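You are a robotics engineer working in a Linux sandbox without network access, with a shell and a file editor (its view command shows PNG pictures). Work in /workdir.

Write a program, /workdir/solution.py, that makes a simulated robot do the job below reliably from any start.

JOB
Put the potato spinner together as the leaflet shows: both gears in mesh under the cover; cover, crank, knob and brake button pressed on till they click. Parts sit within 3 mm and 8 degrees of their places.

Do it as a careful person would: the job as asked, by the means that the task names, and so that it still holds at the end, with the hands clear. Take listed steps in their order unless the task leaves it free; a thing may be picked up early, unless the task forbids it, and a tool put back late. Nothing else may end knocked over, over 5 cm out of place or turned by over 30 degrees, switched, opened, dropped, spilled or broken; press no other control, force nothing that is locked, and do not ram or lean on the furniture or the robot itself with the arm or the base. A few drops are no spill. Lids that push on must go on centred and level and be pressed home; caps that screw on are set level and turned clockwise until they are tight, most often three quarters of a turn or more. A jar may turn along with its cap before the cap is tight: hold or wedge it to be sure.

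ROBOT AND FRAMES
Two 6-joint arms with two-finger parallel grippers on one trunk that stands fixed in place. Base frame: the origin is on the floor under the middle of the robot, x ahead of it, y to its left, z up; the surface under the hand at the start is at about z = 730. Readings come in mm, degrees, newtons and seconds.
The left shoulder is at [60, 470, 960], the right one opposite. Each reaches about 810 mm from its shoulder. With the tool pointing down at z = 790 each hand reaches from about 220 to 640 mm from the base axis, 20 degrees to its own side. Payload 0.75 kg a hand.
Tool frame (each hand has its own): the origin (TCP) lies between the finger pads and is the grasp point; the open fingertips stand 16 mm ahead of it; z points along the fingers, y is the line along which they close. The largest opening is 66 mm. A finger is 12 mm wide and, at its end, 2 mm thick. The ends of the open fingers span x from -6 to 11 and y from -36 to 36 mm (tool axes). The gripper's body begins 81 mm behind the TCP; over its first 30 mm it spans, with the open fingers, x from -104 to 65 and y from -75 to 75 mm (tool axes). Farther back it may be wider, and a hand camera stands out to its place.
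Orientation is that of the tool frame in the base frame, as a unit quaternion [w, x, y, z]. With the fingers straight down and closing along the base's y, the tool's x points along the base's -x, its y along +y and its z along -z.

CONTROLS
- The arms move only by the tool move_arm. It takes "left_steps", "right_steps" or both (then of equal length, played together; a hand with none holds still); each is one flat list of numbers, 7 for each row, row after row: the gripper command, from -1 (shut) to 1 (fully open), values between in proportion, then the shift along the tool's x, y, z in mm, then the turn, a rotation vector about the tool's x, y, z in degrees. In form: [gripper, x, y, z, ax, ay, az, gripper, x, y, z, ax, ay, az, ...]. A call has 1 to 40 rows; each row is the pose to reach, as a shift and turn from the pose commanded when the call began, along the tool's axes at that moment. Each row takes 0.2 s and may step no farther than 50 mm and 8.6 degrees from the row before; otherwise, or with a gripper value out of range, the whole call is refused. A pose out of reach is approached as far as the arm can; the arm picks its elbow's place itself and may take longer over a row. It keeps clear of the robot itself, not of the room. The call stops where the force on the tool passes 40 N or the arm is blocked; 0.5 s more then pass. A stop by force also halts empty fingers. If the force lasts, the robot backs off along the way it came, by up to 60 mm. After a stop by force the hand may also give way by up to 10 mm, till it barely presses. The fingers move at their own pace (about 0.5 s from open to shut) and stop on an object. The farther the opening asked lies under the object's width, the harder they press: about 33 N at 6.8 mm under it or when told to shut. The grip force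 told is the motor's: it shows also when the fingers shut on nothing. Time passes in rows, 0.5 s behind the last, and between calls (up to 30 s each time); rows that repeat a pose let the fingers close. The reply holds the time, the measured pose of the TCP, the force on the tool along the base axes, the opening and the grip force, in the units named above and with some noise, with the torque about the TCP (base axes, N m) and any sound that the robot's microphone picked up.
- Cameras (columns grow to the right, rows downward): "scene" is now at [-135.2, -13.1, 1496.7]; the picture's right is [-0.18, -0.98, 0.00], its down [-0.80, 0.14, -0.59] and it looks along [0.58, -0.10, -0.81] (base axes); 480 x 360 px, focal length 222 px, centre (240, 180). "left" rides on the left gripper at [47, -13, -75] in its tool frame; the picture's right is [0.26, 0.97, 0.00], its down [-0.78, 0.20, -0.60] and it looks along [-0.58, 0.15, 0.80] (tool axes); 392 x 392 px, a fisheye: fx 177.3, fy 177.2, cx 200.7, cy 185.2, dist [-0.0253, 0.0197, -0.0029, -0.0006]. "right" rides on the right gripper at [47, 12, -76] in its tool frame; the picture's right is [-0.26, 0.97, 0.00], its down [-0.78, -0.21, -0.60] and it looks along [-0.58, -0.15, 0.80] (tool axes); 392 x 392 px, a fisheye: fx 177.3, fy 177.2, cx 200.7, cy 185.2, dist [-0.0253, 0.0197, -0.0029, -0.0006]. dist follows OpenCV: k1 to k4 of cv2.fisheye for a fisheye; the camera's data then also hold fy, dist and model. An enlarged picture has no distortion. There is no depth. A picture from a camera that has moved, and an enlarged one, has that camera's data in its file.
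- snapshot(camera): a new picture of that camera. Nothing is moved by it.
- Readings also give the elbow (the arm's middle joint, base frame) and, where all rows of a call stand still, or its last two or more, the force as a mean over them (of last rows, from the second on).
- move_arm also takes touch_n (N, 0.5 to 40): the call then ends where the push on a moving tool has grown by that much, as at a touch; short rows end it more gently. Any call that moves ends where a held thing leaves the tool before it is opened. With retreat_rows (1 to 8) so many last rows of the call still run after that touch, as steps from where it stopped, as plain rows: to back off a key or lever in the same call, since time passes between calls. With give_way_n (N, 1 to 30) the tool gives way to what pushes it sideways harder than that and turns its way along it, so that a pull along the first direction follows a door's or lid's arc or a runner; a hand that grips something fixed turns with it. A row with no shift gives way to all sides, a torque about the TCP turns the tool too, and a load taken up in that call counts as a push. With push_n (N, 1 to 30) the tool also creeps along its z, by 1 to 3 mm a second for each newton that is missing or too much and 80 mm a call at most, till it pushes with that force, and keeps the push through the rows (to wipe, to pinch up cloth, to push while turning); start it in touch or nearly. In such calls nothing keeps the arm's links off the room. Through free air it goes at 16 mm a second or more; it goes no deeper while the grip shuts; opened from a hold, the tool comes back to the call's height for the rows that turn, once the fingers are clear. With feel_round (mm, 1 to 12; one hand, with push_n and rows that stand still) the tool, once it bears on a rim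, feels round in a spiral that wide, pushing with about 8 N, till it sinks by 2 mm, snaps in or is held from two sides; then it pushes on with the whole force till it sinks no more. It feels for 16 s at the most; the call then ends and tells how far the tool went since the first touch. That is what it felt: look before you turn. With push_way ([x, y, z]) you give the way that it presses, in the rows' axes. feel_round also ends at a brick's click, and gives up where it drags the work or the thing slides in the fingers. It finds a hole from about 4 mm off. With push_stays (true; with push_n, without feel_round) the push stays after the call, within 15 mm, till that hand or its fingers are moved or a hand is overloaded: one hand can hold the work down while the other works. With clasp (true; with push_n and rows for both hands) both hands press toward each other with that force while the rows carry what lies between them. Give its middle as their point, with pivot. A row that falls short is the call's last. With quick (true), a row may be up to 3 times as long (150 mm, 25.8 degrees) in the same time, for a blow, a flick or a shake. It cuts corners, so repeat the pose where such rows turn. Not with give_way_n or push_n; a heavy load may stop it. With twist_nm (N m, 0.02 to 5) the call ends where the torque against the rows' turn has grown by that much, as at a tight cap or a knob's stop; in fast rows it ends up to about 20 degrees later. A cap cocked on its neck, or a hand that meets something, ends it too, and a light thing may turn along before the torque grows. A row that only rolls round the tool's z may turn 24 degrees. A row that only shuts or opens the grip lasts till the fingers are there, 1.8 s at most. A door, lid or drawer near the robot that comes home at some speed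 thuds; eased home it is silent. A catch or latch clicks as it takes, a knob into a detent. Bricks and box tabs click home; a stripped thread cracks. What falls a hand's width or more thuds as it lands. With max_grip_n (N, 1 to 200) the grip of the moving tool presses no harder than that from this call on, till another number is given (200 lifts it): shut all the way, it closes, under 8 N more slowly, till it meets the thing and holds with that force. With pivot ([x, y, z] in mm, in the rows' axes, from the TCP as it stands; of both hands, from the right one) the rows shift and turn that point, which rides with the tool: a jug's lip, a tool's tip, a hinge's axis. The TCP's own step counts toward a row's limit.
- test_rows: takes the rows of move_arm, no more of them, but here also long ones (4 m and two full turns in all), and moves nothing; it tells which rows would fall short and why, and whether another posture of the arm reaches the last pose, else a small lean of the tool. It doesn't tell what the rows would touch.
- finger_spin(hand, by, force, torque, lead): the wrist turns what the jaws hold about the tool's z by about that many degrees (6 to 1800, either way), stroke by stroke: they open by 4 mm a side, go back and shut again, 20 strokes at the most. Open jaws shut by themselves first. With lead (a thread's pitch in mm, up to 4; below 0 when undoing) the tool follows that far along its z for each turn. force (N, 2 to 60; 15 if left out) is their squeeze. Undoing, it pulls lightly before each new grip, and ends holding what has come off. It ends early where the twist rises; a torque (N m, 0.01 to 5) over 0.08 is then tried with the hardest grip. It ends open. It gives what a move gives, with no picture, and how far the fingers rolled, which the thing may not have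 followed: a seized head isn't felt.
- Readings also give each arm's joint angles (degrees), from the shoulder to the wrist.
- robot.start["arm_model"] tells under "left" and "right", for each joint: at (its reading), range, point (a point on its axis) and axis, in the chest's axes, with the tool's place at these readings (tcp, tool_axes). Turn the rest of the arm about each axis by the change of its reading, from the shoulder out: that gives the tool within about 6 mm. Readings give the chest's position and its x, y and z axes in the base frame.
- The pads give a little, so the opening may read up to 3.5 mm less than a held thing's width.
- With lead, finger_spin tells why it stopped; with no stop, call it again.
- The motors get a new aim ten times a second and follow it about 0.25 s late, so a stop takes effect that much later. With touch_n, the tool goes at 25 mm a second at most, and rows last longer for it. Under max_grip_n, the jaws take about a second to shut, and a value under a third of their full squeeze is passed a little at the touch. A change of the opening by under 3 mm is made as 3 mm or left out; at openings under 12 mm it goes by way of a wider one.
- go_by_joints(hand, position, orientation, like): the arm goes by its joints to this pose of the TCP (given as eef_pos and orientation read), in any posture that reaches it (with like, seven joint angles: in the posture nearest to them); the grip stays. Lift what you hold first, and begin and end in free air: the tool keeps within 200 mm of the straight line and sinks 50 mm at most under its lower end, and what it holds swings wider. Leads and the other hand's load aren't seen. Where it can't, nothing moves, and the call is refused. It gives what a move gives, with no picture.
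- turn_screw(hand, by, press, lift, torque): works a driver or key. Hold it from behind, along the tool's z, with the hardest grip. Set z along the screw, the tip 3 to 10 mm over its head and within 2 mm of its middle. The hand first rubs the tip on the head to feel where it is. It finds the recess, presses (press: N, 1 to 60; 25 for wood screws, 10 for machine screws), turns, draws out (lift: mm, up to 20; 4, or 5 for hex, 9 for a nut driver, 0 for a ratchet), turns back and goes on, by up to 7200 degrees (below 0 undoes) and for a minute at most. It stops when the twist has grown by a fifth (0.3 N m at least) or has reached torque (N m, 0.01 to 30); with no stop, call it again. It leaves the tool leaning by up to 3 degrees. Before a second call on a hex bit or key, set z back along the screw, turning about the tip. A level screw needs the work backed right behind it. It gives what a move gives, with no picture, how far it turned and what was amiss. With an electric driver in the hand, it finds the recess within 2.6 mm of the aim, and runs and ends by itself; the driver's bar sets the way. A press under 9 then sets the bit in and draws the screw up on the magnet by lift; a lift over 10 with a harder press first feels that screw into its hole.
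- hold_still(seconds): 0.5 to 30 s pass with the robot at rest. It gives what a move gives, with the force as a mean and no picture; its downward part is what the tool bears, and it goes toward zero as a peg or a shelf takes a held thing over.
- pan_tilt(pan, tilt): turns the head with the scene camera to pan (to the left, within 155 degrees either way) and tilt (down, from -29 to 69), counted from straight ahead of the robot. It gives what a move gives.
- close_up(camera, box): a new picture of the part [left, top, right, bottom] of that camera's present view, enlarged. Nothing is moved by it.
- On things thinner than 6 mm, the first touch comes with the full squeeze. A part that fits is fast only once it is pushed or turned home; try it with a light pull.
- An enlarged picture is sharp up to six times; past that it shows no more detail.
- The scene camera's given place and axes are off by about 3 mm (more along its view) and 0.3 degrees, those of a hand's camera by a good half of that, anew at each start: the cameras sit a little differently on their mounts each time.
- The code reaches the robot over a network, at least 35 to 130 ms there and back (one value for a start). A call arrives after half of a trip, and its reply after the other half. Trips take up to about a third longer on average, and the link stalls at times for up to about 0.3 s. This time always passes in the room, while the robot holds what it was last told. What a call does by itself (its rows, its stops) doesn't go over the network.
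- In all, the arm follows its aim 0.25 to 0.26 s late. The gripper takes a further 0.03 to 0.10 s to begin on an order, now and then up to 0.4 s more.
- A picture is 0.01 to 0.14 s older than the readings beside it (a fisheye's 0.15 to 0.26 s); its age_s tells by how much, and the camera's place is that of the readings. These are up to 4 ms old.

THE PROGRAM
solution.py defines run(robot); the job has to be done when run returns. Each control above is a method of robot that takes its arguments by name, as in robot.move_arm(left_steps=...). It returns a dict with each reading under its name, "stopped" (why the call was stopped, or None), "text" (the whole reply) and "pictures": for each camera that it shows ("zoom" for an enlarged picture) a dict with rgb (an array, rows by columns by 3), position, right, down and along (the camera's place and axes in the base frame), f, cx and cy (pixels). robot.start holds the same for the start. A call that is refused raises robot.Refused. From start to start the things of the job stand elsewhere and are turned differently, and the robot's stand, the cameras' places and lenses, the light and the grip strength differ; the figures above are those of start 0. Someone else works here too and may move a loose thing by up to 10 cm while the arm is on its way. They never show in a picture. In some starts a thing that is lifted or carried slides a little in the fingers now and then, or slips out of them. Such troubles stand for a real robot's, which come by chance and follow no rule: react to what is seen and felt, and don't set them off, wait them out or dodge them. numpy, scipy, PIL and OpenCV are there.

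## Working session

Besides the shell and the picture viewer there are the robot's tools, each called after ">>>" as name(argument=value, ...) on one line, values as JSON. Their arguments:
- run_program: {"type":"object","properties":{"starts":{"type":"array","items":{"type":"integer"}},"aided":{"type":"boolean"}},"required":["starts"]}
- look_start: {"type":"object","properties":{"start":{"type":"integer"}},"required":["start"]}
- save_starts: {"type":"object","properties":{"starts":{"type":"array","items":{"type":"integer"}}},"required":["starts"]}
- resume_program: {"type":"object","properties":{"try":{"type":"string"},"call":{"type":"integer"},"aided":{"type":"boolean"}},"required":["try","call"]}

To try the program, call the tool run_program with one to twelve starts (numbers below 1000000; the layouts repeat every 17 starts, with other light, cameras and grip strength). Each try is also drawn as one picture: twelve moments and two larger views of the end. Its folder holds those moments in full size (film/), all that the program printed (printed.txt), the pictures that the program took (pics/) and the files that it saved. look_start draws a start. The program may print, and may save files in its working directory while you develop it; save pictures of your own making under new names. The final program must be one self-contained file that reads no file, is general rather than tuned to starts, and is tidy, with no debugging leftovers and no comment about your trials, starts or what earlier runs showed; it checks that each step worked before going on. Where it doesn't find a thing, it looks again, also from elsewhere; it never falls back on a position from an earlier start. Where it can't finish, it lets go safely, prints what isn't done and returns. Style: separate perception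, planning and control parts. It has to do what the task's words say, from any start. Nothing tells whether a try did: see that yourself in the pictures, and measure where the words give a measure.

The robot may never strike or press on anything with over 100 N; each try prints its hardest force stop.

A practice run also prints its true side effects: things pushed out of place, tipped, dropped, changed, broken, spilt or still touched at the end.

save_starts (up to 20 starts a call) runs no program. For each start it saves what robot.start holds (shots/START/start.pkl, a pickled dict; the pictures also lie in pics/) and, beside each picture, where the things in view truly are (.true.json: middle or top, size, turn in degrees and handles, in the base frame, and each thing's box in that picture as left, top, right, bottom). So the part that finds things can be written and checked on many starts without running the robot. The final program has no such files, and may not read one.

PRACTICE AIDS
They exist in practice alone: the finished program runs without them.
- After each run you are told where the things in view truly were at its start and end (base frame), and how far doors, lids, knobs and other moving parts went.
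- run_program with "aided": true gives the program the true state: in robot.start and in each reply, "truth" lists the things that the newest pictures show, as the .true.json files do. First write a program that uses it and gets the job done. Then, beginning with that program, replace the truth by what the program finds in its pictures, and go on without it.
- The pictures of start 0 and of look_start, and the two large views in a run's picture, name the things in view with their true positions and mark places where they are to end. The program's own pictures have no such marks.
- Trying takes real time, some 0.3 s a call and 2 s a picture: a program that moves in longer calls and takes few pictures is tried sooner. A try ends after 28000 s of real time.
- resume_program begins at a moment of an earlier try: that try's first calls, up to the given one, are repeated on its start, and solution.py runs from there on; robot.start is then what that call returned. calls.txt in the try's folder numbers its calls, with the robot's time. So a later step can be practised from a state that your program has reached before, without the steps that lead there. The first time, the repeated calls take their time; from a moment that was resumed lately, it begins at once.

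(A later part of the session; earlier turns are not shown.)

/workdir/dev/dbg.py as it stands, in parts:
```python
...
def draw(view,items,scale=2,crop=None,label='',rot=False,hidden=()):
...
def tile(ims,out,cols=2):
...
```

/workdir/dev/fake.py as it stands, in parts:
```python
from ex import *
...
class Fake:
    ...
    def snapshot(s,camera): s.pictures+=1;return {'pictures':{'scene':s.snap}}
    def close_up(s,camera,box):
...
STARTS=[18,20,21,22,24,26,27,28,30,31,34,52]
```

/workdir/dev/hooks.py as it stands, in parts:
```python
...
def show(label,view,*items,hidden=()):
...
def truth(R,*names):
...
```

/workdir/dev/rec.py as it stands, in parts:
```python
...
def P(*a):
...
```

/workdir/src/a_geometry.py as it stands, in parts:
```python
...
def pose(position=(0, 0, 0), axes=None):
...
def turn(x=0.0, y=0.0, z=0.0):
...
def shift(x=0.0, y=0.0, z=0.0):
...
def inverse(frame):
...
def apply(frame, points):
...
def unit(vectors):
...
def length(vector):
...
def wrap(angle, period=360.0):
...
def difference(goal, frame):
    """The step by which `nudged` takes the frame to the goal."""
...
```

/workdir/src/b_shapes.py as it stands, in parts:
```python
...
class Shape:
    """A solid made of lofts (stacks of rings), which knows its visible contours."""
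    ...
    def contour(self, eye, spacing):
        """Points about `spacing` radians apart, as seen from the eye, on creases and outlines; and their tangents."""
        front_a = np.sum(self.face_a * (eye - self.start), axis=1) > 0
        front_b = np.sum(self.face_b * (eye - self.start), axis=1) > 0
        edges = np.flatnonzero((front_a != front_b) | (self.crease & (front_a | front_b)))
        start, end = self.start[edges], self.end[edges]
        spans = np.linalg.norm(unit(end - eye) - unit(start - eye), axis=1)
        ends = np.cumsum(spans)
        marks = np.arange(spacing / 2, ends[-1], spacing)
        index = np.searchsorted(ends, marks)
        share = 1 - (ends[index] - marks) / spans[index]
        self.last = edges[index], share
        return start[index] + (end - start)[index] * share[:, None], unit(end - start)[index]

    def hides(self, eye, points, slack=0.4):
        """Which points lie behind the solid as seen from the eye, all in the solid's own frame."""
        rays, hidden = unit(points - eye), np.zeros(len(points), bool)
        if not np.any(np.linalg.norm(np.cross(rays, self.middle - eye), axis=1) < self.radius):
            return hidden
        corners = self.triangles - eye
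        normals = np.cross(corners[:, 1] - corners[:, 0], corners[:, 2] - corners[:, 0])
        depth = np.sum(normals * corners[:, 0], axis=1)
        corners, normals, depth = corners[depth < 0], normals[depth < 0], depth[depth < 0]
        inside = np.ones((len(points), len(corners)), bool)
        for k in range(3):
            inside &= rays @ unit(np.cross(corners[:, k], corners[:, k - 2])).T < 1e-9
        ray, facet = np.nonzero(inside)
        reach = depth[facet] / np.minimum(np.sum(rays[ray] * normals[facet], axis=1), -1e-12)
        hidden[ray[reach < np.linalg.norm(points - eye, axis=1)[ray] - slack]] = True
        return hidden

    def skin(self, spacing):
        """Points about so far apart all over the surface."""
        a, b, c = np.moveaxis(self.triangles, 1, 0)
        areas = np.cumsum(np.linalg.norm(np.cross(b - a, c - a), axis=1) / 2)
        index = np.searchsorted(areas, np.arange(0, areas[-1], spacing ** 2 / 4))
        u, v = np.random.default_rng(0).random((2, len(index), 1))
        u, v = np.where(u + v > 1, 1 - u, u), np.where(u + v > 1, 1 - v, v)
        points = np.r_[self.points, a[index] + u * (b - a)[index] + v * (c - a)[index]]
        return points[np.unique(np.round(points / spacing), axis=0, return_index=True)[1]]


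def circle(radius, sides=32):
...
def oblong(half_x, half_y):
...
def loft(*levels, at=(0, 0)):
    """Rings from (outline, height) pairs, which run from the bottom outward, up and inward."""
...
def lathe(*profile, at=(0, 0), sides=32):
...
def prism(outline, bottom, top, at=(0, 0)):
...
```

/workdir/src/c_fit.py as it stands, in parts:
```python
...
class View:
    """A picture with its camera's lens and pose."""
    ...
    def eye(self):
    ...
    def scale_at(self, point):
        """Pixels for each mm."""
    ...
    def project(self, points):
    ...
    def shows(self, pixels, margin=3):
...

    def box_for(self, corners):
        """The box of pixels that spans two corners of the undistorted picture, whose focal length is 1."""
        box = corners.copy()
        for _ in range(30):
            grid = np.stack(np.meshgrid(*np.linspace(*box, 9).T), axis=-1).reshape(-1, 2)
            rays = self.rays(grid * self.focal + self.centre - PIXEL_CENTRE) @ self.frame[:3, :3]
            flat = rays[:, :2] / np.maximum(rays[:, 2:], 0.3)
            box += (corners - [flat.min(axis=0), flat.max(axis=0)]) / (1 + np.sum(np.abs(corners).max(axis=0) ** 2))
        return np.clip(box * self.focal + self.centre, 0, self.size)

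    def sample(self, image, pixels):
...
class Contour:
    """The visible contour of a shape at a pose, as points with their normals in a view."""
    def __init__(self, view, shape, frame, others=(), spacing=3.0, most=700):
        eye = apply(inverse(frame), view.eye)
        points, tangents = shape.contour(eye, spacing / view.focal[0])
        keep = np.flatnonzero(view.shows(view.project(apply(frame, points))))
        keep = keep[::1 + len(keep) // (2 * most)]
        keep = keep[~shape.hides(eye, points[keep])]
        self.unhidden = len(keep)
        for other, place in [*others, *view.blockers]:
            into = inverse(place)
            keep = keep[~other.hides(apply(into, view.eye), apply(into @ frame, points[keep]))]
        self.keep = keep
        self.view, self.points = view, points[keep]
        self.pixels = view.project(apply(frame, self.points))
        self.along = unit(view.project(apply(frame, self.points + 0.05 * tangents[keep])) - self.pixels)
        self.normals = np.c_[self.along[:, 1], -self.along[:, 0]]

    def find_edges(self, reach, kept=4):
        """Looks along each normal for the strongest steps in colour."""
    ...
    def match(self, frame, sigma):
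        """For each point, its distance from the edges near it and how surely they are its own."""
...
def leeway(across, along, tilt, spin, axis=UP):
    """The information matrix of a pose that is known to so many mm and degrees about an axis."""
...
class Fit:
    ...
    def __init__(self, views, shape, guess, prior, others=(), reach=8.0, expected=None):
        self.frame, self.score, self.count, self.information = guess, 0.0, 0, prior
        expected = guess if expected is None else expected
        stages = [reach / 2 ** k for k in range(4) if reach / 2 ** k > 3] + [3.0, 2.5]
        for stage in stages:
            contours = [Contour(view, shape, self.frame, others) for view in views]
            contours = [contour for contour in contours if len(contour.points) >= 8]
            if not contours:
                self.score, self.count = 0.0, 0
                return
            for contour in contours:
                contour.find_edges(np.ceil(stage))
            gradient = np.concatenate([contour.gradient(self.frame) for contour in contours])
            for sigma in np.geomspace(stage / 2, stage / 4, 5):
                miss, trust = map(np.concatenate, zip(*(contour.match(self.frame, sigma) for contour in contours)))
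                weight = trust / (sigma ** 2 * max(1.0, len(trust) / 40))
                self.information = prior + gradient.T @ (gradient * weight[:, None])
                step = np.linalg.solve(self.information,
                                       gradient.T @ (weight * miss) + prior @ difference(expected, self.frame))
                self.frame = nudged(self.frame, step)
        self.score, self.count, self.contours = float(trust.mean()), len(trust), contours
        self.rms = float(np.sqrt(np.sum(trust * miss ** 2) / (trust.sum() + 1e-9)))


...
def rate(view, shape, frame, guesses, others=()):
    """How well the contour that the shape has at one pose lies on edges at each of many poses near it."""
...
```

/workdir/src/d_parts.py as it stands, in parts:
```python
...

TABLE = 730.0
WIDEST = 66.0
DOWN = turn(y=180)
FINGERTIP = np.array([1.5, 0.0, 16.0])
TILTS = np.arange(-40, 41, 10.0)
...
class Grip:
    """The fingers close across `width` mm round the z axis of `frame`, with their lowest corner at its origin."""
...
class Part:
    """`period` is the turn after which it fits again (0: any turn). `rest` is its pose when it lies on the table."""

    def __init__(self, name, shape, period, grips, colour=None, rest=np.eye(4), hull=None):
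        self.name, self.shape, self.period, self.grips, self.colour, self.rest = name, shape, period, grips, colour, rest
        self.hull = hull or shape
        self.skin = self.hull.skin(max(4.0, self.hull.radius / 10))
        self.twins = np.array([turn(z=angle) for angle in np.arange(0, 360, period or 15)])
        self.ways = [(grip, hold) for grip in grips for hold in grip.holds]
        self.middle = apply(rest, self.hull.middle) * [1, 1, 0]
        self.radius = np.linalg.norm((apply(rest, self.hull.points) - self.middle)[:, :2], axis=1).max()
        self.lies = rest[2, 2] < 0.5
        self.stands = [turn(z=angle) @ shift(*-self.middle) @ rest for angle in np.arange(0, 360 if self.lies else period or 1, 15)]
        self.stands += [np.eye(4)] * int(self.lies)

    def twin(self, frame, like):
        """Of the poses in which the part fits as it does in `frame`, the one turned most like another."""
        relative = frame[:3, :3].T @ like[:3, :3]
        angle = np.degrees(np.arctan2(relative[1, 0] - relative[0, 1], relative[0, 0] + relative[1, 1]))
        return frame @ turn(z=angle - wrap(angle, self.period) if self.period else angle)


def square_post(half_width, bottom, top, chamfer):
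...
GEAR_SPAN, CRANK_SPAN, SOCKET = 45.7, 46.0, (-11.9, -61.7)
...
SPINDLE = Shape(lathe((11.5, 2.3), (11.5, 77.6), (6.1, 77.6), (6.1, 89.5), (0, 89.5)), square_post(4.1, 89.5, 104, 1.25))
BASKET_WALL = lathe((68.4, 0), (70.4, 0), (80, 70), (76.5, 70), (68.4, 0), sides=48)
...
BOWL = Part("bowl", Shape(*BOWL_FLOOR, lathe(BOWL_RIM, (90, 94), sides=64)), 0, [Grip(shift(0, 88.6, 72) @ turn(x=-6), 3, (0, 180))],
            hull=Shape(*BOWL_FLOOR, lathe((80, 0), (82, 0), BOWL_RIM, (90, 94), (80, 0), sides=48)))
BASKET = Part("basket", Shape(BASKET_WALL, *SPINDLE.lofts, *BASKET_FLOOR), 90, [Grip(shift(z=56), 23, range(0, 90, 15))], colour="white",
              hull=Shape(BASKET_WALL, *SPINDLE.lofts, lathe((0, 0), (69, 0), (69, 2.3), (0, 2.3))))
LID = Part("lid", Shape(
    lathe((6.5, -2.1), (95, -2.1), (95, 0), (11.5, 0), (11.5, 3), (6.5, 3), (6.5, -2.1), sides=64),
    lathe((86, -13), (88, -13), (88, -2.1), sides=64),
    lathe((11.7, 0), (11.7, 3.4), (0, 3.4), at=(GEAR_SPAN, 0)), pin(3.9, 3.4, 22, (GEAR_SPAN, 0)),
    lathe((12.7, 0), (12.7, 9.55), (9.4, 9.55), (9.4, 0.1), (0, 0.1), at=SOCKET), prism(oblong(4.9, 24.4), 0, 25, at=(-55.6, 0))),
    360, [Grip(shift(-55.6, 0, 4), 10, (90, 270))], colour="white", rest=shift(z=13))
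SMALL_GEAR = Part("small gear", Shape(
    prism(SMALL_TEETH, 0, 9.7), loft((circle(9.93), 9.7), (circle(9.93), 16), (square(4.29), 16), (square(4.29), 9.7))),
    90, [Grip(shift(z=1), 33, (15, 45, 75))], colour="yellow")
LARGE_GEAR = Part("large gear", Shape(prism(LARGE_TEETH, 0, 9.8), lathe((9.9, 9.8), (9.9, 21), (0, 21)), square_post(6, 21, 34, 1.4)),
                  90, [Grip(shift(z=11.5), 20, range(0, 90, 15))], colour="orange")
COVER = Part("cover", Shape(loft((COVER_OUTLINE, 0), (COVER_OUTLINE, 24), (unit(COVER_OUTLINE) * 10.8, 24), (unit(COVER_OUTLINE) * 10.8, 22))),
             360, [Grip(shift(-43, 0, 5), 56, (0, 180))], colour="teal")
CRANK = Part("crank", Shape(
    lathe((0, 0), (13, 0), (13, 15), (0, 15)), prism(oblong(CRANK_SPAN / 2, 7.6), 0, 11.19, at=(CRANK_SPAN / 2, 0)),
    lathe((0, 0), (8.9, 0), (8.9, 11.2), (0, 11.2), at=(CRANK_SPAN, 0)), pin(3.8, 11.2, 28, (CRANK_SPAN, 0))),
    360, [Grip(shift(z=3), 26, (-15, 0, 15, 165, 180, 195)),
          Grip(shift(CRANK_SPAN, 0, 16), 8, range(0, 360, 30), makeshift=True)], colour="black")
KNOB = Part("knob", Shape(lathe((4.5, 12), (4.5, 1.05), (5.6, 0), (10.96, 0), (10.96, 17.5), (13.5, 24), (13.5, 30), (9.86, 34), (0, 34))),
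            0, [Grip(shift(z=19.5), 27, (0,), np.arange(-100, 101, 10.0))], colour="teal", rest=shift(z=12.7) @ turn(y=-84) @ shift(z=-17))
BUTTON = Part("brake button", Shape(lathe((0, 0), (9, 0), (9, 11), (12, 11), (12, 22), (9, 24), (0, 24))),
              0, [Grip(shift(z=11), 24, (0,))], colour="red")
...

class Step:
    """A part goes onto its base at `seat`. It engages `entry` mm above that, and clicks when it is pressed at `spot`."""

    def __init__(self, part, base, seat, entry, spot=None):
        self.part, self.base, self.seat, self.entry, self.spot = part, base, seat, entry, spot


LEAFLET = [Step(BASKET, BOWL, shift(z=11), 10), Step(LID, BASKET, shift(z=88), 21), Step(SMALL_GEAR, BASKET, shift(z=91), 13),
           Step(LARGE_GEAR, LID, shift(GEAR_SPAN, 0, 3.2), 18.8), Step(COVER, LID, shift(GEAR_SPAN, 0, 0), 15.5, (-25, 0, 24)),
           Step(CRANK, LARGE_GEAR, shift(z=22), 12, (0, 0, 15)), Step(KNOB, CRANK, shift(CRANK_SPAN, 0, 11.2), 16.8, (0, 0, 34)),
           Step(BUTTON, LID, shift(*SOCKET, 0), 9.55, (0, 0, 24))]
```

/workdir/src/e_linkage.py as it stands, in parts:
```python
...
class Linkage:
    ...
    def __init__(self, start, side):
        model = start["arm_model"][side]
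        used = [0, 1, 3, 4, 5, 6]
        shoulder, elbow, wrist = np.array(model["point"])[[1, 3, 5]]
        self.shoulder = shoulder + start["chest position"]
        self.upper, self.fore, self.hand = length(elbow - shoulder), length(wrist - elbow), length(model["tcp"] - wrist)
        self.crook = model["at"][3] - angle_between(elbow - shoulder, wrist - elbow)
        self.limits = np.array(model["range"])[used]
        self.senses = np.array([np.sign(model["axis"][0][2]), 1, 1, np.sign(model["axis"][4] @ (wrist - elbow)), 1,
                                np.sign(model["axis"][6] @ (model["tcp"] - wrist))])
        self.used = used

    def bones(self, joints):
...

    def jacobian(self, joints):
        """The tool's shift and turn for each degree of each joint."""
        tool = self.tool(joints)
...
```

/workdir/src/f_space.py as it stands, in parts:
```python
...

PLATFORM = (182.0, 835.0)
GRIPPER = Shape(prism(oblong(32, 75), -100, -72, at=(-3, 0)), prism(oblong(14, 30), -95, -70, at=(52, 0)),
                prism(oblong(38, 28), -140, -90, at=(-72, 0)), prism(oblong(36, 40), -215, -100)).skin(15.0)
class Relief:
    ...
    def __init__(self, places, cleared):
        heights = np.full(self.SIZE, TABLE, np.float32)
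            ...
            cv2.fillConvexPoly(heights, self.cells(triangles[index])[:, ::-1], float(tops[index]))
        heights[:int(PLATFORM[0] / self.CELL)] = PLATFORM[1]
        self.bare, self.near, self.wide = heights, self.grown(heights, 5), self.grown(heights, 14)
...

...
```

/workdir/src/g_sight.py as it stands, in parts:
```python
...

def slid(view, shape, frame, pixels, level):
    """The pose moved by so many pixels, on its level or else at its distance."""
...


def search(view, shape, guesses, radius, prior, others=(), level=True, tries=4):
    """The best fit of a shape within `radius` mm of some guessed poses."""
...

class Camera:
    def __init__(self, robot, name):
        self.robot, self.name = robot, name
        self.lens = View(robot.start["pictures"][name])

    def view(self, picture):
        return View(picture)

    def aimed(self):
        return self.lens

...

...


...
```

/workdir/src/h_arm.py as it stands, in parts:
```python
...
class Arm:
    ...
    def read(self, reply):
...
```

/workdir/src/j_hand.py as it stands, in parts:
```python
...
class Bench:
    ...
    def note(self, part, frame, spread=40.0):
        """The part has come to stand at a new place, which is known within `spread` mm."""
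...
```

```bash
cd /workdir; python - <<'EOF'
import re
s=open('src/b_shapes.py').read()
old=s[s.index("        rays, hidden = unit(points - eye)"):s.index("    def skin(")]
new='''        rays, hidden = unit(points - eye), np.zeros(len(points), bool)
        near = np.flatnonzero(np.linalg.norm(np.cross(rays, self.middle - eye), axis=1) < self.radius)
        if not len(near):
            return hidden
        rays, corners = rays[near], self.triangles - eye
        normals = np.cross(corners[:, 1] - corners[:, 0], corners[:, 2] - corners[:, 0])
        depth = np.sum(normals * corners[:, 0], axis=1)
        corners, normals, depth = corners[depth < 0], normals[depth < 0], depth[depth < 0]
        inside = np.ones((len(near), len(corners)), bool)
        for k in range(3):
            inside &= rays @ unit(np.cross(corners[:, k], corners[:, k - 2])).T < 1e-9
        ray, facet = np.nonzero(inside)
        reach = depth[facet] / np.minimum(np.sum(rays[ray] * normals[facet], axis=1), -1e-12)
        hidden[near[ray][reach < np.linalg.norm(points[near] - eye, axis=1)[ray] - slack]] = True
        return hidden

'''
s=s.replace(old,new).replace("        self.last = edges[index], share\n","        self.last = edges[index], share  # dev\n")
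open('src/b_shapes.py','w').write(s)

s=open('src/c_fit.py').read()
s=s.replace('''        self.unhidden = len(keep)
        for other, place in [*others, *view.blockers]:
            into = inverse(place)
            keep = keep[~other.hides(apply(into, view.eye), apply(into @ frame, points[keep]))]
        self.keep = keep
''','''        in_sight = ~view.hidden(apply(frame, points[keep]), others)
        keep, self.share = keep[in_sight], in_sight.sum() / max(1, len(keep))
        self.keep = keep  # dev
''')
s=s.replace('''    def box_for(''','''    def hidden(self, points, things=()):
        """Which points lie behind the view's own blockers or behind these things, pairs of a shape and its pose."""
        hidden = np.zeros(len(points), bool)
        for shape, frame in [*things, *self.blockers]:
            into = inverse(frame)
            hidden |= shape.hides(apply(into, self.eye), apply(into, points))
        return hidden

    def box_for(''')
s=s.replace('''        self.frame, self.score, self.count, self.information = guess, 0.0, 0, prior
''','''        self.frame, self.score, self.count, self.share, self.information = guess, 0.0, 0, 0.0, prior
''')
s=s.replace('''        self.score, self.count, self.contours = float(trust.mean()), len(trust), contours
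        self.rms = float(np.sqrt(np.sum(trust * miss ** 2) / (trust.sum() + 1e-9)))
''','''        self.score, self.count, self.share = float(trust.mean()), len(trust), contours[0].share
''')
open('src/c_fit.py','w').write(s)

s=open('src/g_sight.py').read()
old=s[s.index("HUES = "):s.index("def slid(")]
s=s.replace(old,'\n')
s=s.replace('''    def view(self, picture):
        return View(picture)
''','''    def view(self, picture):
        view = View(picture)
        view.blockers = [PLATFORM_BLOCK]
        return view
''')
open('src/g_sight.py','w').write(s)

s=open('src/f_space.py').read()
s=s.replace("PLATFORM = (182.0, 835.0)\n","").replace("heights[:int(PLATFORM[0] / self.CELL)] = PLATFORM[1]","heights[:int(PLATFORM_EDGE / self.CELL)] = PLATFORM_TOP")
open('src/f_space.py','w').write(s)
s=open('src/d_parts.py').read()
s=s.replace("TABLE = 730.0\n","TABLE = 730.0\nPLATFORM_EDGE, PLATFORM_TOP = 182.0, 835.0\nPLATFORM_BLOCK = Shape(prism(oblong(300, 600), TABLE, PLATFORM_TOP)), shift(PLATFORM_EDGE - 300)\n")
s=s.replace('''[Grip(shift(-43, 0, 5), 56, (0, 180))], colour="teal")''','''[Grip(shift(-43, 0, 5), 56, (0, 180)), Grip(shift(24.6, 0, 17), 28, (90, 270), makeshift=True)], colour="teal")''')
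open('src/d_parts.py','w').write(s)
EOF
cat > src/g_survey.py <<'EOF'
from g_sight import *
# ============================================================================
# Perception: finding parts whose places are not known
# ============================================================================

CELL = 3.0
GROUND = np.dstack(np.mgrid[195:740:CELL, -540:540:CELL])
HUES = {"red": (0, 12, 0.25), "orange": (25, 11, 0.5), "yellow": (52, 18, 0.18), "teal": (170, 16, 0.38)}
SURE, LIKELY = 0.66, 0.52


def coloured(view, points, colour):
    """Whether the picture has this colour at each of some points in the room."""
    rgb = view.sample(cv2.GaussianBlur(view.rgb, (0, 0), 0.7), view.project(points))
    hue, saturation, value = np.moveaxis(cv2.cvtColor(rgb.astype(np.float32) / 255, cv2.COLOR_RGB2HSV), -1, 0)
    light = np.percentile(view.rgb.max(axis=2), 80) / 255
    if colour == "black":
        return (value < 0.66 * light) & (saturation < 0.35)
    centre, spread, least = HUES[colour]
    return (np.abs(wrap(hue - centre)) < spread) & (saturation > least) & (value > 0.2 * light)


def disc_sum(image, radius):
    size = 2 * int(round(radius / CELL)) + 1
    return cv2.filter2D(image, -1, cv2.getStructuringElement(cv2.MORPH_ELLIPSE, (size, size)).astype(np.float32))


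def colour_merits(view, part, others, level):
    """For each cell of the ground, how much more of the part's colour it has in it than round it."""
    points = np.dstack([GROUND, np.full(GROUND.shape[:2], level + 12)])
    marked = coloured(view, points, part.colour) & view.shows(view.project(points))
    marked[marked] = ~view.hidden(points[marked], others)
    (inner, inner_area), (middle, middle_area), (outer, outer_area) = (
        (disc_sum(marked.astype(np.float32), radius), disc_sum(np.ones(marked.shape, np.float32), radius))
        for radius in (0.55 * part.radius, part.radius + 8, part.radius + 20))
    return inner / inner_area - 2 * (outer - middle) / (outer_area - middle_area)


def outline_merits(view, part, level):
    """For each cell of the ground, how well the part's contour would lie on edges if it stood there."""
    merits = np.zeros(GROUND.shape[:2])
    for strip in np.array_split(np.arange(GROUND.shape[1]), 6):
        guesses = np.tile(shift(z=level) @ part.rest, (len(GROUND), len(strip), 1, 1))
        guesses[..., :2, 3] += GROUND[:, strip]
        typical = guesses[len(GROUND) // 2, len(strip) // 2]
        merits[:, strip] = 2 * rate(view, part.shape, typical, guesses.reshape(-1, 4, 4)).reshape(len(GROUND), -1)
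    return merits


def prospects(view, part, others, level=TABLE):
    """The few points on a level at which the view is most likely to show the part."""
    merits = colour_merits(view, part, others, level) if part.colour else outline_merits(view, part, level)
    for shape, frame in others:
        merits[np.linalg.norm(GROUND - apply(frame, shape.middle)[:2], axis=2) < shape.radius * (part.colour is None)] = 0
    points = []
    while len(points) < 4 and merits.max() > 0.15:
        point = GROUND[np.unravel_index(merits.argmax(), merits.shape)]
        merits[np.linalg.norm(GROUND - point, axis=2) < part.radius + 10] = 0
        points.append(np.r_[point, level])
    return points


def recognise(camera, part, point, others):
    """The best fit of the part near a point, in a close-up; its score is lowered where it is hidden or of the wrong colour."""
    guesses = [shift(*point) @ stand for stand in part.stands]
    view = camera.close_up(apply(guesses[0], part.shape.points), 25)
    prior = leeway(8, 2 + camera.doubt, camera.doubt, 8 if part.period or part.lies else 0.1)
    fit = search(view, part.shape, guesses, 10 + part.radius / 5, prior, others, tries=6)
    fit.score *= min(1.0, 0.4 + 0.75 * fit.share)
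    if part.colour:
        inside = apply(fit.frame, part.skin)
        inside = inside[~view.hidden(inside, others)]
        fit.score *= min(1.0, 0.4 + 1.5 * coloured(view, inside[None], part.colour).mean()) if len(inside) else 0
    dev.recognised(camera, part, view, fit, others)  # dev
    return fit


def find(camera, view, part, others, level=TABLE):
    """The best fit of the part anywhere in a camera's present view, or None."""
    best = None
    for point in prospects(view, part, others, level):
        fit = recognise(camera, part, point, others)
        if fit.score > (best.score if best else LIKELY):
            best = fit
        if fit.score > SURE:
            break
    return best
EOF
sed -i 's/, colour="white"//' src/d_parts.py
python - <<'EOF'
s=open('/workdir/src/g_sight.py').read()
s=s.replace('''class Camera:
    def __init__''','''class Camera:
    doubt = 0.6

    def __init__''')
open('/workdir/src/g_sight.py','w').write(s)
EOF
cat >> dev/hooks.py <<'EOF'
pictures=True
def recognised(camera,part,view,fit,others):
    from world import fmt
    P('  ',camera.name,'recognise',part.name,show(part.name+' %.2f'%fit.score,view,(part.shape,fit.frame),hidden=others) if pictures else '','score %.2f n %d share %.2f'%(fit.score,fit.count,fit.share),fmt(fit.frame))
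EOF
cat > dev/t21.py <<'EOF'
from fake import *
from g_survey import *
import g_survey,time,os
os.chdir('/tmp');dev.pictures=False
ALL='all' in sys.argv
for n in STARTS[int(sys.argv[1])::2]:
    t=time.time();F=Fake(n);c=Camera(F,'scene');c.snapshot();o=''
    v=c.close_up(np.array([[x,y,730] for x in(220,720) for y in(-480,480)],float),10);found={}
    for p in [LID,BASKET,BOWL,COVER,LARGE_GEAR,SMALL_GEAR,KNOB,BUTTON,CRANK]:
        others=[(q.shape,T) for q,T in found.items()];T=F.truth[p];o+=p.name[:3]+' '
        for pt in prospects(v,p,others):
            f=recognise(c,p,pt,others);d=difference(f.frame,p.twin(T,f.frame));ok=length(d[:2])<14
            o+=('[%.2f %.0f/%.0f]'%(f.score,length(d[:2]),length(d[3:])) if ok else '%.2f '%f.score)
            if ok and p not in found:found[p]=f.frame
        o+='|'
    print(n,o,'%.0fs'%(time.time()-t),flush=True)
EOF
cd dev; export OMP_NUM_THREADS=1; python t21.py 0 > /tmp/a.txt 2>&1 & (cd /workdir/dev; OMP_NUM_THREADS=1 python t21.py 1 > /tmp/b.txt 2>&1); wait; cat /tmp/a.txt /tmp/b.txt
```

```text
18 lid [0.76 7/0]0.35 0.48 0.34 |bas [0.75 9/30]0.29 0.31 0.35 |bow [0.64 7/0]0.26 0.28 0.34 |cov [0.78 11/1]0.30 0.15 0.19 |lar [0.80 9/0]0.33 0.26 0.33 |sma 0.63 0.50 [0.55 8/0]0.48 |kno [0.80 9/1]0.55 0.57 0.33 |bra [0.79 7/0]0.41 0.45 0.28 |cra [0.77 7/0]0.47 0.49 0.45 | 9s
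21 lid [0.76 6/1]0.40 0.43 0.25 |bas [0.72 7/1]0.19 0.35 0.34 |bow [0.62 7/0]0.25 0.30 0.28 |cov [0.82 8/1]0.34 0.16 0.21 |lar [0.58 6/7]0.18 0.16 0.16 |sma [0.80 6/1]0.51 0.52 0.57 |kno [0.80 6/0]0.45 0.53 0.32 |bra [0.82 5/0]0.41 0.44 0.24 |cra 0.05 0.55 0.42 0.36 | 8s
24 lid [0.69 12/0]0.40 0.42 0.41 |bas [0.76 13/31]0.35 0.37 0.37 |bow [0.68 12/0]0.38 0.37 0.30 |cov [0.83 12/0]0.19 |lar [0.80 11/1]0.33 0.30 0.35 |sma [0.80 13/0]0.57 0.56 0.59 |kno [0.84 10/1]0.51 0.53 0.36 |bra [0.72 11/0]|cra [0.56 11/20]0.43 0.38 0.43 | 7s
27 lid [0.74 1/1]0.36 0.51 0.33 |bas [0.76 1/1]0.25 0.35 0.33 |bow [0.67 4/0]0.31 0.30 0.31 |cov [0.81 4/1]0.17 |lar [0.79 1/0]0.17 0.23 0.17 |sma [0.80 2/0]0.52 0.57 0.52 |kno [0.83 0/1]0.45 0.38 0.33 |bra [0.78 1/1]0.21 |cra [0.79 1/0]0.38 0.28 0.37 | 7s
30 lid [0.70 7/0]0.46 0.29 0.18 |bas [0.73 6/0]0.33 0.22 0.30 |bow [0.64 9/1]0.31 0.28 0.30 |cov [0.83 3/1]0.13 |lar [0.80 6/1]0.17 0.19 0.15 |sma [0.79 6/0]0.54 0.44 0.54 |kno [0.76 5/1]0.37 0.34 0.40 |bra [0.79 7/1]|cra [0.78 6/1]0.14 0.31 0.14 | 7s
34 lid [0.72 6/0]0.34 0.44 0.28 |bas [0.73 2/30]0.30 0.27 0.23 |bow [0.64 1/0]0.27 0.29 0.27 |cov [0.83 5/1]0.32 0.13 0.20 |lar [0.80 3/0]0.24 0.21 0.15 |sma [0.80 3/0]0.51 0.45 0.48 |kno [0.78 4/0]0.46 0.54 0.28 |bra [0.79 5/1]0.36 0.26 0.19 |cra [0.75 5/0]0.60 0.49 0.19 | 8s
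20 lid [0.77 7/0]0.42 0.30 0.32 |bas [0.73 8/1]0.35 0.29 0.25 |bow [0.59 5/0]0.29 0.26 0.25 |cov [0.66 7/1]0.08 0.28 0.21 |lar [0.81 6/0]0.36 0.38 0.39 |sma [0.79 5/0]0.52 0.52 0.51 |kno [0.82 5/0]0.49 0.52 0.50 |bra [0.75 9/1]0.35 0.26 0.20 |cra [0.76 6/1]0.30 0.67 0.42 | 8s
22 lid [0.70 1/0]0.40 0.57 0.43 |bas [0.78 4/0]0.38 0.30 0.31 |bow [0.69 6/0]0.40 0.37 0.44 |cov [0.82 0/0]0.19 |lar [0.80 3/0]0.44 0.37 0.28 |sma [0.79 3/0]0.39 0.56 0.54 |kno [0.81 2/2]0.55 0.49 0.35 |bra [0.80 2/1]|cra 0.33 [0.79 2/1]0.45 0.37 | 8s
26 lid [0.73 7/1]0.40 0.52 0.23 |bas [0.77 7/1]0.35 0.32 0.28 |bow [0.69 9/0]0.36 0.32 0.28 |cov [0.83 6/1]0.26 0.11 |lar [0.81 7/0]0.25 0.25 0.35 |sma [0.81 8/0]0.60 0.57 0.58 |kno [0.81 6/1]0.60 0.50 0.45 |bra [0.81 6/0]0.44 0.30 0.24 |cra [0.78 6/0]0.70 0.45 0.35 | 8s
28 lid [0.78 3/1]0.34 0.49 0.41 |bas [0.78 6/0]0.44 0.34 0.31 |bow [0.69 6/0]0.32 0.28 0.33 |cov [0.83 4/0]0.27 0.15 |lar [0.82 5/1]0.20 0.22 0.22 |sma [0.80 3/0]0.58 0.59 0.60 |kno [0.83 3/1]0.60 0.38 0.38 |bra [0.84 2/0]0.51 0.23 0.31 |cra [0.77 4/1]0.52 0.71 0.30 | 8s
31 lid [0.74 5/0]0.40 0.52 0.32 |bas [0.77 4/1]0.34 0.23 0.33 |bow [0.66 4/0]0.39 0.31 0.35 |cov [0.84 4/0]0.11 |lar [0.81 3/0]0.18 0.21 0.17 |sma [0.79 5/0]0.56 0.56 0.54 |kno [0.77 5/0]0.30 0.48 |bra [0.76 5/1]|cra 0.49 0.49 0.29 0.25 | 7s
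52 lid [0.75 4/0]0.35 0.35 0.34 |bas [0.76 6/0]0.37 0.30 0.27 |bow [0.67 8/1]0.30 0.31 0.35 |cov [0.70 3/1]0.31 0.26 0.17 |lar [0.79 5/0]0.30 |sma 0.52 0.51 0.45 0.51 |kno [0.75 3/1]0.52 0.59 0.35 |bra [0.75 4/0]0.33 0.33 0.27 |cra 0.58 0.51 0.41 0.61 | 8s
```

```bash
cd /workdir; cat > dev/t22.py <<'EOF'
from fake import *
from g_survey import *
from dbg import draw,tile
import os
os.chdir('/tmp');dev.pictures=False;ims=[]
for n in (21,24,31,52,28,26):
    F=Fake(n);c=Camera(F,'scene');c.snapshot()
    v=c.close_up(np.array([[x,y,730] for x in(220,720) for y in(-480,480)],float),10);p=CRANK
    others=[(q.shape,T) for q,T in F.truth.items() if q is not p]
    pts=prospects(v,p,others);im=draw(v,[(p.shape,shift(*pt)@p.stands[0]) for pt in pts],1.25)
    ims.append(im)
tile(ims,'/workdir/pics/a.png',3)
EOF
cd dev; python t22.py
```

```text
(no output)
```

View /workdir/pics/a.png

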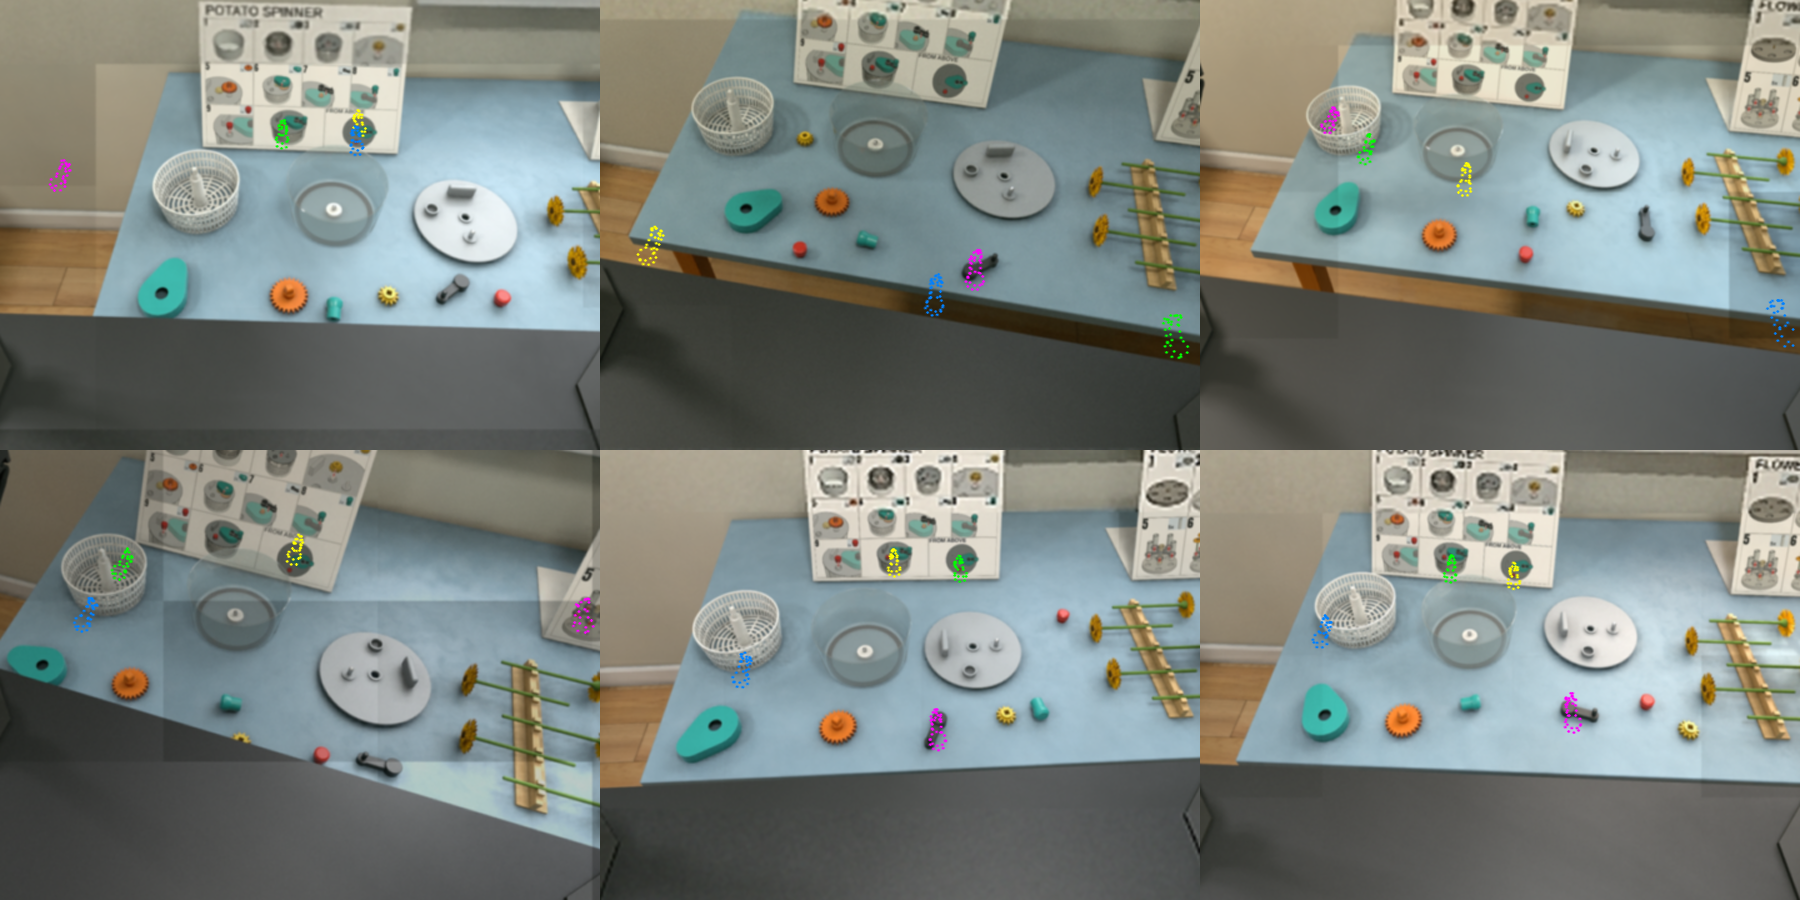

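```bash
cd /workdir; python - <<'EOF'
s=open('src/g_survey.py').read()
old=s[s.index("def coloured("):s.index("def outline_merits")]
new='''def colour_masks(view, colour):
    """Which pixels have a part's colour, and which ones show bare table: it is light, and never warm in colour."""
    rgb = cv2.GaussianBlur(view.rgb, (0, 0), 0.7)
    hue, saturation, value = np.moveaxis(cv2.cvtColor(rgb.astype(np.float32) / 255, cv2.COLOR_RGB2HSV), -1, 0)
    span = 2 * int(0.05 * view.focal[0]) + 1
    light = cv2.GaussianBlur(cv2.morphologyEx(value, cv2.MORPH_CLOSE, np.ones((span, span))), (0, 0), 2)
    marked = dark = value < 0.75 * light
    if colour != "black":
        centre, spread, least = HUES[colour]
        marked = (np.abs(wrap(hue - centre)) < spread) & (saturation > least) & (value > 0.08)
    bare = (rgb[..., 1:].mean(axis=2) >= rgb[..., 0]) & (value > 0.5 * np.median(light)) & ~dark & ~marked
    return np.dstack([marked, bare]).astype(np.float32)


def disc_sum(image, radius):
    size = 2 * int(round(radius / CELL)) + 1
    return cv2.filter2D(image, -1, cv2.getStructuringElement(cv2.MORPH_ELLIPSE, (size, size)).astype(np.float32))


def colour_merits(view, part, others, level):
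    """For each cell of the ground, how much of the part's colour it has in it, less the clutter round it."""
    points = np.dstack([GROUND, np.full(GROUND.shape[:2], level + 12)])
    pixels = view.project(points)
    seen = view.shows(pixels) & ~view.hidden(points.reshape(-1, 3), others).reshape(GROUND.shape[:2])
    marked, bare = np.moveaxis(view.sample(colour_masks(view, part.colour), pixels), -1, 0)
    layers = np.dstack([marked * seen, (1 - bare) * seen, np.ones_like(marked)])
    inner = disc_sum(layers, 0.55 * part.radius)
    ring = disc_sum(layers, part.radius + 22) - disc_sum(layers, part.radius + 10)
    return inner[..., 0] / inner[..., 2] * (1 - 2 * ring[..., 1] / ring[..., 2])


'''
s=s.replace(old,new)
old=s[s.index("    if part.colour:\n        inside"):s.index("    dev.recognised")]
new='''    if part.colour:
        masks = colour_masks(view, part.colour)
        ring = apply(fit.frame, part.shape.middle) + np.c_[circle(part.radius + 12), np.zeros(32)]
        for layer, points in enumerate((apply(fit.frame, part.skin), ring)):
            pixels = view.project(points[~view.hidden(points, others)])
            share = view.sample(masks, pixels[None])[0, :, layer].mean() if len(pixels) else 0.0
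            fit.score *= min(1.0, 0.4 + share)
'''
s=s.replace(old,new)
s=s.replace("    guesses = [shift(*point) @ stand for stand in part.stands]\n","    guesses = [shift(*point) @ turn(z=angle) @ stand for stand in part.stands for angle in (0, 7.5)]\n")
s=s.replace("10 + part.radius / 5, prior","12 + part.radius / 4, prior").replace("part.shape.points), 25)","part.shape.points), 35)")
open('src/g_survey.py','w').write(s)
EOF
cd dev; export OMP_NUM_THREADS=1; python t21.py 0 > /tmp/a.txt 2>&1 & (cd /workdir/dev; OMP_NUM_THREADS=1 python t21.py 1 > /tmp/b.txt 2>&1); wait; cat /tmp/a.txt /tmp/b.txt | sed 's/lid.*cov/cov/'
```

```text
18 cov [0.79 11/1]0.12 0.13 0.27 |lar [0.80 10/0]0.25 |sma [0.54 8/0]0.53 0.51 0.53 |kno [0.81 9/1]0.32 0.09 |bra [0.81 7/0]|cra [0.78 7/0]0.31 0.32 0.28 | 8s
21 cov [0.82 8/1]0.14 |lar [0.80 6/0]|sma [0.81 6/1]0.51 0.53 0.51 |kno [0.80 6/0]0.41 0.29 |bra [0.82 5/0][0.82 5/1]|cra [0.72 5/0]0.53 0.23 0.52 | 8s
24 cov [0.83 12/0]0.17 [0.51 12/146]|lar [0.80 11/0]0.40 0.18 0.17 |sma [0.80 13/0]0.45 0.36 0.39 |kno [0.84 10/1]0.16 0.43 0.48 |bra [0.72 11/0]|cra [0.76 11/0]0.25 0.19 0.13 | 9s
27 cov [0.81 4/1]0.20 |lar [0.80 1/0]0.13 0.11 0.17 |sma [0.79 2/0]0.51 0.53 0.56 |kno [0.83 0/1]0.38 0.13 0.24 |bra [0.78 1/0][0.78 1/1]|cra [0.79 1/0]0.28 0.52 0.30 | 9s
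30 cov [0.83 3/1]0.12 [0.39 5/165]|lar [0.80 6/1]0.15 0.13 0.11 |sma [0.79 6/0]0.56 0.55 0.55 |kno [0.78 5/1]0.37 0.13 0.43 |bra [0.79 7/1]|cra [0.78 6/1]0.23 0.54 0.58 | 9s
34 cov [0.83 5/1]0.12 0.17 |lar [0.80 3/0]0.09 0.05 |sma [0.79 3/0]0.54 0.53 0.50 |kno [0.79 4/0]0.34 0.40 0.34 |bra [0.79 5/1]|cra [0.76 5/0]0.54 0.55 0.36 | 8s
20 cov [0.66 8/1]0.09 0.16 |lar [0.80 6/0]0.11 0.27 0.32 |sma [0.79 5/0]0.51 0.45 0.45 |kno [0.82 5/0]0.50 [0.82 5/0]|bra [0.75 9/1]|cra [0.76 6/1]0.50 0.49 0.40 | 9s
22 cov [0.83 1/0]0.15 0.27 |lar [0.80 3/0]0.28 0.14 |sma [0.81 3/0]0.55 0.54 0.56 |kno [0.81 2/2]0.44 0.52 0.14 |bra [0.80 2/1]|cra 0.54 [0.79 2/1]0.29 0.52 | 9s
26 cov [0.83 6/1]0.13 0.18 [0.47 6/147]|lar [0.82 7/0]0.10 |sma [0.80 7/0]0.58 0.57 0.59 |kno [0.81 6/1]0.37 0.13 0.51 |bra [0.82 6/0]|cra [0.78 6/0]0.57 0.31 0.57 | 9s
28 cov [0.83 4/0]0.14 |lar [0.82 5/1]0.13 |sma [0.81 3/0]0.59 0.59 0.59 |kno [0.84 3/1]0.40 0.35 0.45 |bra [0.85 2/0][0.84 2/0]|cra [0.77 4/0]0.32 0.58 0.57 | 8s
31 cov [0.84 4/0]0.11 0.16 |lar [0.81 3/0]0.16 0.21 0.13 |sma [0.80 5/0]0.55 0.55 0.57 |kno [0.78 5/0]0.10 0.43 0.41 |bra [0.77 5/0][0.77 5/1]|cra [0.76 5/0]0.23 0.27 0.51 | 9s
52 cov [0.70 3/1]0.15 0.28 [0.35 5/158]|lar [0.80 5/0]0.19 |sma 0.49 0.52 0.53 0.49 |kno [0.75 4/1]0.13 0.27 |bra [0.75 4/0]|cra [0.78 4/1]0.56 0.52 0.27 | 8s
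```

```bash
cd /workdir; python - <<'EOF'
def edit(path,*pairs):
    s=open(path).read()
    for a,b in pairs:
        assert s.count(a)==1,(path,a,s.count(a))
        s=s.replace(a,b)
    open(path,'w').write(s)
open('dev/ed.py','w').write('''def edit(path,*pairs):
    path='/workdir/'+path;s=open(path).read()
    for a,b in pairs:
        assert s.count(a)==1,(path,a,s.count(a))
        s=s.replace(a,b)
    open(path,'w').write(s)
def between(path,a,b,new):
    path='/workdir/'+path;s=open(path).read();i=s.index(a);j=s.index(b,i) if b else len(s)
    open(path,'w').write(s[:i]+new+s[j:])
''')
import sys;sys.path.insert(0,'dev')
from ed import *
edit('src/e_linkage.py',('''        used = [0, 1, 3, 4, 5, 6]
''',''),('''        self.limits = np.array(model["range"])[used]
        self.senses = np.array([np.sign(model["axis"][0][2]), 1, 1, np.sign(model["axis"][4] @ (wrist - elbow)), 1,
                                np.sign(model["axis"][6] @ (model["tcp"] - wrist))])
        self.used = used
''',''))
between('src/e_linkage.py','\n    def jacobian',None,'')
edit('src/d_parts.py',
('''    """`period` is the turn after which it fits again (0: any turn). `rest` is its pose when it lies on the table."""

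    def __init__(self, name, shape, period, grips, colour=None, rest=np.eye(4), hull=None):
        self.name, self.shape, self.period, self.grips, self.colour, self.rest = name, shape, period, grips, colour, rest
        self.hull = hull or shape
''','''    """`period` is the turn after which it fits again (0: any turn). `rest` is its pose when it lies on the table.
    Teeth and spokes look the same after each `pitch` degrees, so that only the `key`, a square, tells how it is turned."""

    def __init__(self, name, shape, period, grips, colour=None, rest=np.eye(4), hull=None, key=None, pitch=None):
        self.name, self.shape, self.period, self.grips, self.colour, self.rest = name, shape, period, grips, colour, rest
        self.hull, self.key, self.pitch = hull or shape, key, pitch
'''),
('''              hull=Shape(BASKET_WALL, *SPINDLE.lofts, lathe((0, 0), (69, 0), (69, 2.3), (0, 2.3))))''',
'''              hull=Shape(BASKET_WALL, *SPINDLE.lofts, lathe((0, 0), (69, 0), (69, 2.3), (0, 2.3))),
              key=Shape(SPINDLE.lofts[1]), pitch=30)'''),
('''colour="yellow")''','''colour="yellow", key=Shape(loft((oblong(4.29, 4.29), 16), (oblong(4.29, 4.29), 2))), pitch=30)'''),
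('''colour="orange")''','''colour="orange", key=Shape(square_post(6, 21, 34, 1.4)), pitch=15)'''),
)
between('src/d_parts.py','class Step:',None,'''class Step:
    """A part goes onto its base at `seat`, and engages `entry` mm above that. It clicks when it is pressed at `spot`;
    `slant` leans that press along the base's -x, so that a long lever pries nothing off."""

    def __init__(self, part, base, seat, entry, spot=None, slant=0.0):
        self.part, self.base, self.seat, self.entry, self.spot, self.slant = part, base, seat, entry, spot, slant


LEAFLET = [Step(BASKET, BOWL, shift(z=11), 10),
           Step(LID, BASKET, shift(z=88), 21),
           Step(SMALL_GEAR, BASKET, shift(z=91), 13),
           Step(LARGE_GEAR, LID, shift(GEAR_SPAN, 0, 3.2), 18.8),
           Step(COVER, LID, shift(GEAR_SPAN, 0, 0), 15.5, spot=(-25, 0, 24)),
           Step(CRANK, LARGE_GEAR, shift(z=22), 12, spot=(0, 0, 15)),
           Step(KNOB, CRANK, shift(CRANK_SPAN, 0, 11.2), 16.8, spot=(0, 0, 34), slant=0.4),
           Step(BUTTON, LID, shift(*SOCKET, 0), 9.55, spot=(0, 0, 24))]
''')
edit('src/g_sight.py',('''class Camera:
    doubt''','''def keyed(view, part, frame, others):
    """Of the poses in which the part's teeth or spokes lie as they do in `frame`, the one that its key bears out."""
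    if part.key is None:
        return frame
    frames = [frame @ turn(z=wrap(angle, part.period)) for angle in range(0, part.period, part.pitch)]
    scores = []
    for other in frames:
        contour = Contour(view, part.key, other, [*others, (part.shape, other)], spacing=1.5)
        if len(contour.points) < 12:
            return frame
        contour.find_edges(3)
        scores.append(contour.match(other, max(0.7, 0.2 * view.scale_at(frame[:3, 3])))[1].mean())
    dev.note('      key', np.round(scores, 2))  # dev
    scores[0] += 0.03
    return frames[int(np.argmax(scores))]


class Camera:
    doubt'''))
edit('src/g_survey.py',('''SURE, LIKELY = 0.66, 0.52
''',''),('''    fit.score *= min(1.0, 0.4 + 0.75 * fit.share)
''','''    fit.frame = keyed(view, part, fit.frame, others)
    fit.score *= min(1.0, 0.4 + 0.75 * fit.share)
'''))
between('src/g_survey.py','def find(',None,'''def find(camera, part, points, others):
    """The pose of the part if it stands at one of these points, or None. The clear bowl has fainter edges than the rest."""
    frame, score = None, 0.5 if part.name == BOWL.name else 0.63
    for point in points:
        fit = recognise(camera, part, point, others)
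        if fit.score > score:
            frame, score = fit.frame, fit.score
        if fit.score > 0.72:
            break
    return frame
''')
EOF
cat > dev/t23.py <<'EOF'
from fake import *
from g_survey import *
import os
os.chdir('/tmp');dev.pictures=False;L=[]
dev.note=lambda *a:L.append(a[1])
for n in STARTS:
    F=Fake(n);c=Camera(F,'scene');c.snapshot();o=''
    for p in [BASKET,LARGE_GEAR,SMALL_GEAR]:
        T=F.truth[p];L.clear();f=recognise(c,p,T[:3,3],[]);d=difference(f.frame,p.twin(T,f.frame));o+='%s %.0f %s | '%(p.name[:3],d[5],L[0] if L else '')
    print(n,o)
EOF
cd dev; python t23.py
```

```text
18 bas -0 [0.55 0.6  0.76] | lar -0 [0.79 0.7  0.55 0.49 0.57 0.61] | sma -0 [0.85 0.52 0.58] | 
20 bas -0 [0.72 0.58 0.56] | lar 0 [0.81 0.62 0.47 0.47 0.55 0.62] | sma -0 [0.79 0.46 0.57] | 
21 bas 1 [0.76 0.56 0.56] | lar 0 [0.78 0.61 0.5  0.42 0.45 0.54] | sma 1 [0.86 0.52 0.54] | 
22 bas 1 [0.6  0.62 0.73] | lar 0 [0.8  0.68 0.53 0.55 0.56 0.71] | sma -0 [0.85 0.65 0.68] | 
24 bas -1 [0.83 0.63 0.72] | lar -0 [0.77 0.64 0.58 0.53 0.56 0.68] | sma -0 [0.77 0.68 0.69] | 
26 bas 0 [0.8  0.65 0.68] | lar 0 [0.78 0.66 0.53 0.47 0.54 0.62] | sma 0 [0.75 0.65 0.68] | 
27 bas -0 [0.68 0.83 0.56] | lar -0 [0.76 0.65 0.51 0.5  0.58 0.64] | sma -0 [0.76 0.58 0.56] | 
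28 bas 0 [0.68 0.58 0.77] | lar 1 [0.83 0.7  0.52 0.54 0.58 0.7 ] | sma 0 [0.78 0.62 0.57] | 
30 bas 0 [0.74 0.48 0.61] | lar -1 [0.76 0.58 0.51 0.44 0.53 0.61] | sma -0 [0.86 0.47 0.58] | 
31 bas 0 [0.74 0.58 0.57] | lar 0 [0.8  0.71 0.56 0.53 0.5  0.63] | sma -0 [0.72 0.7  0.62] | 
34 bas -0 [0.77 0.51 0.61] | lar -0 [0.82 0.6  0.53 0.48 0.51 0.59] | sma -0 [0.81 0.6  0.51] | 
52 bas -0 [0.78 0.62 0.59] | lar -0 [0.75 0.65 0.5  0.51 0.49 0.58] | sma -31  | 
```

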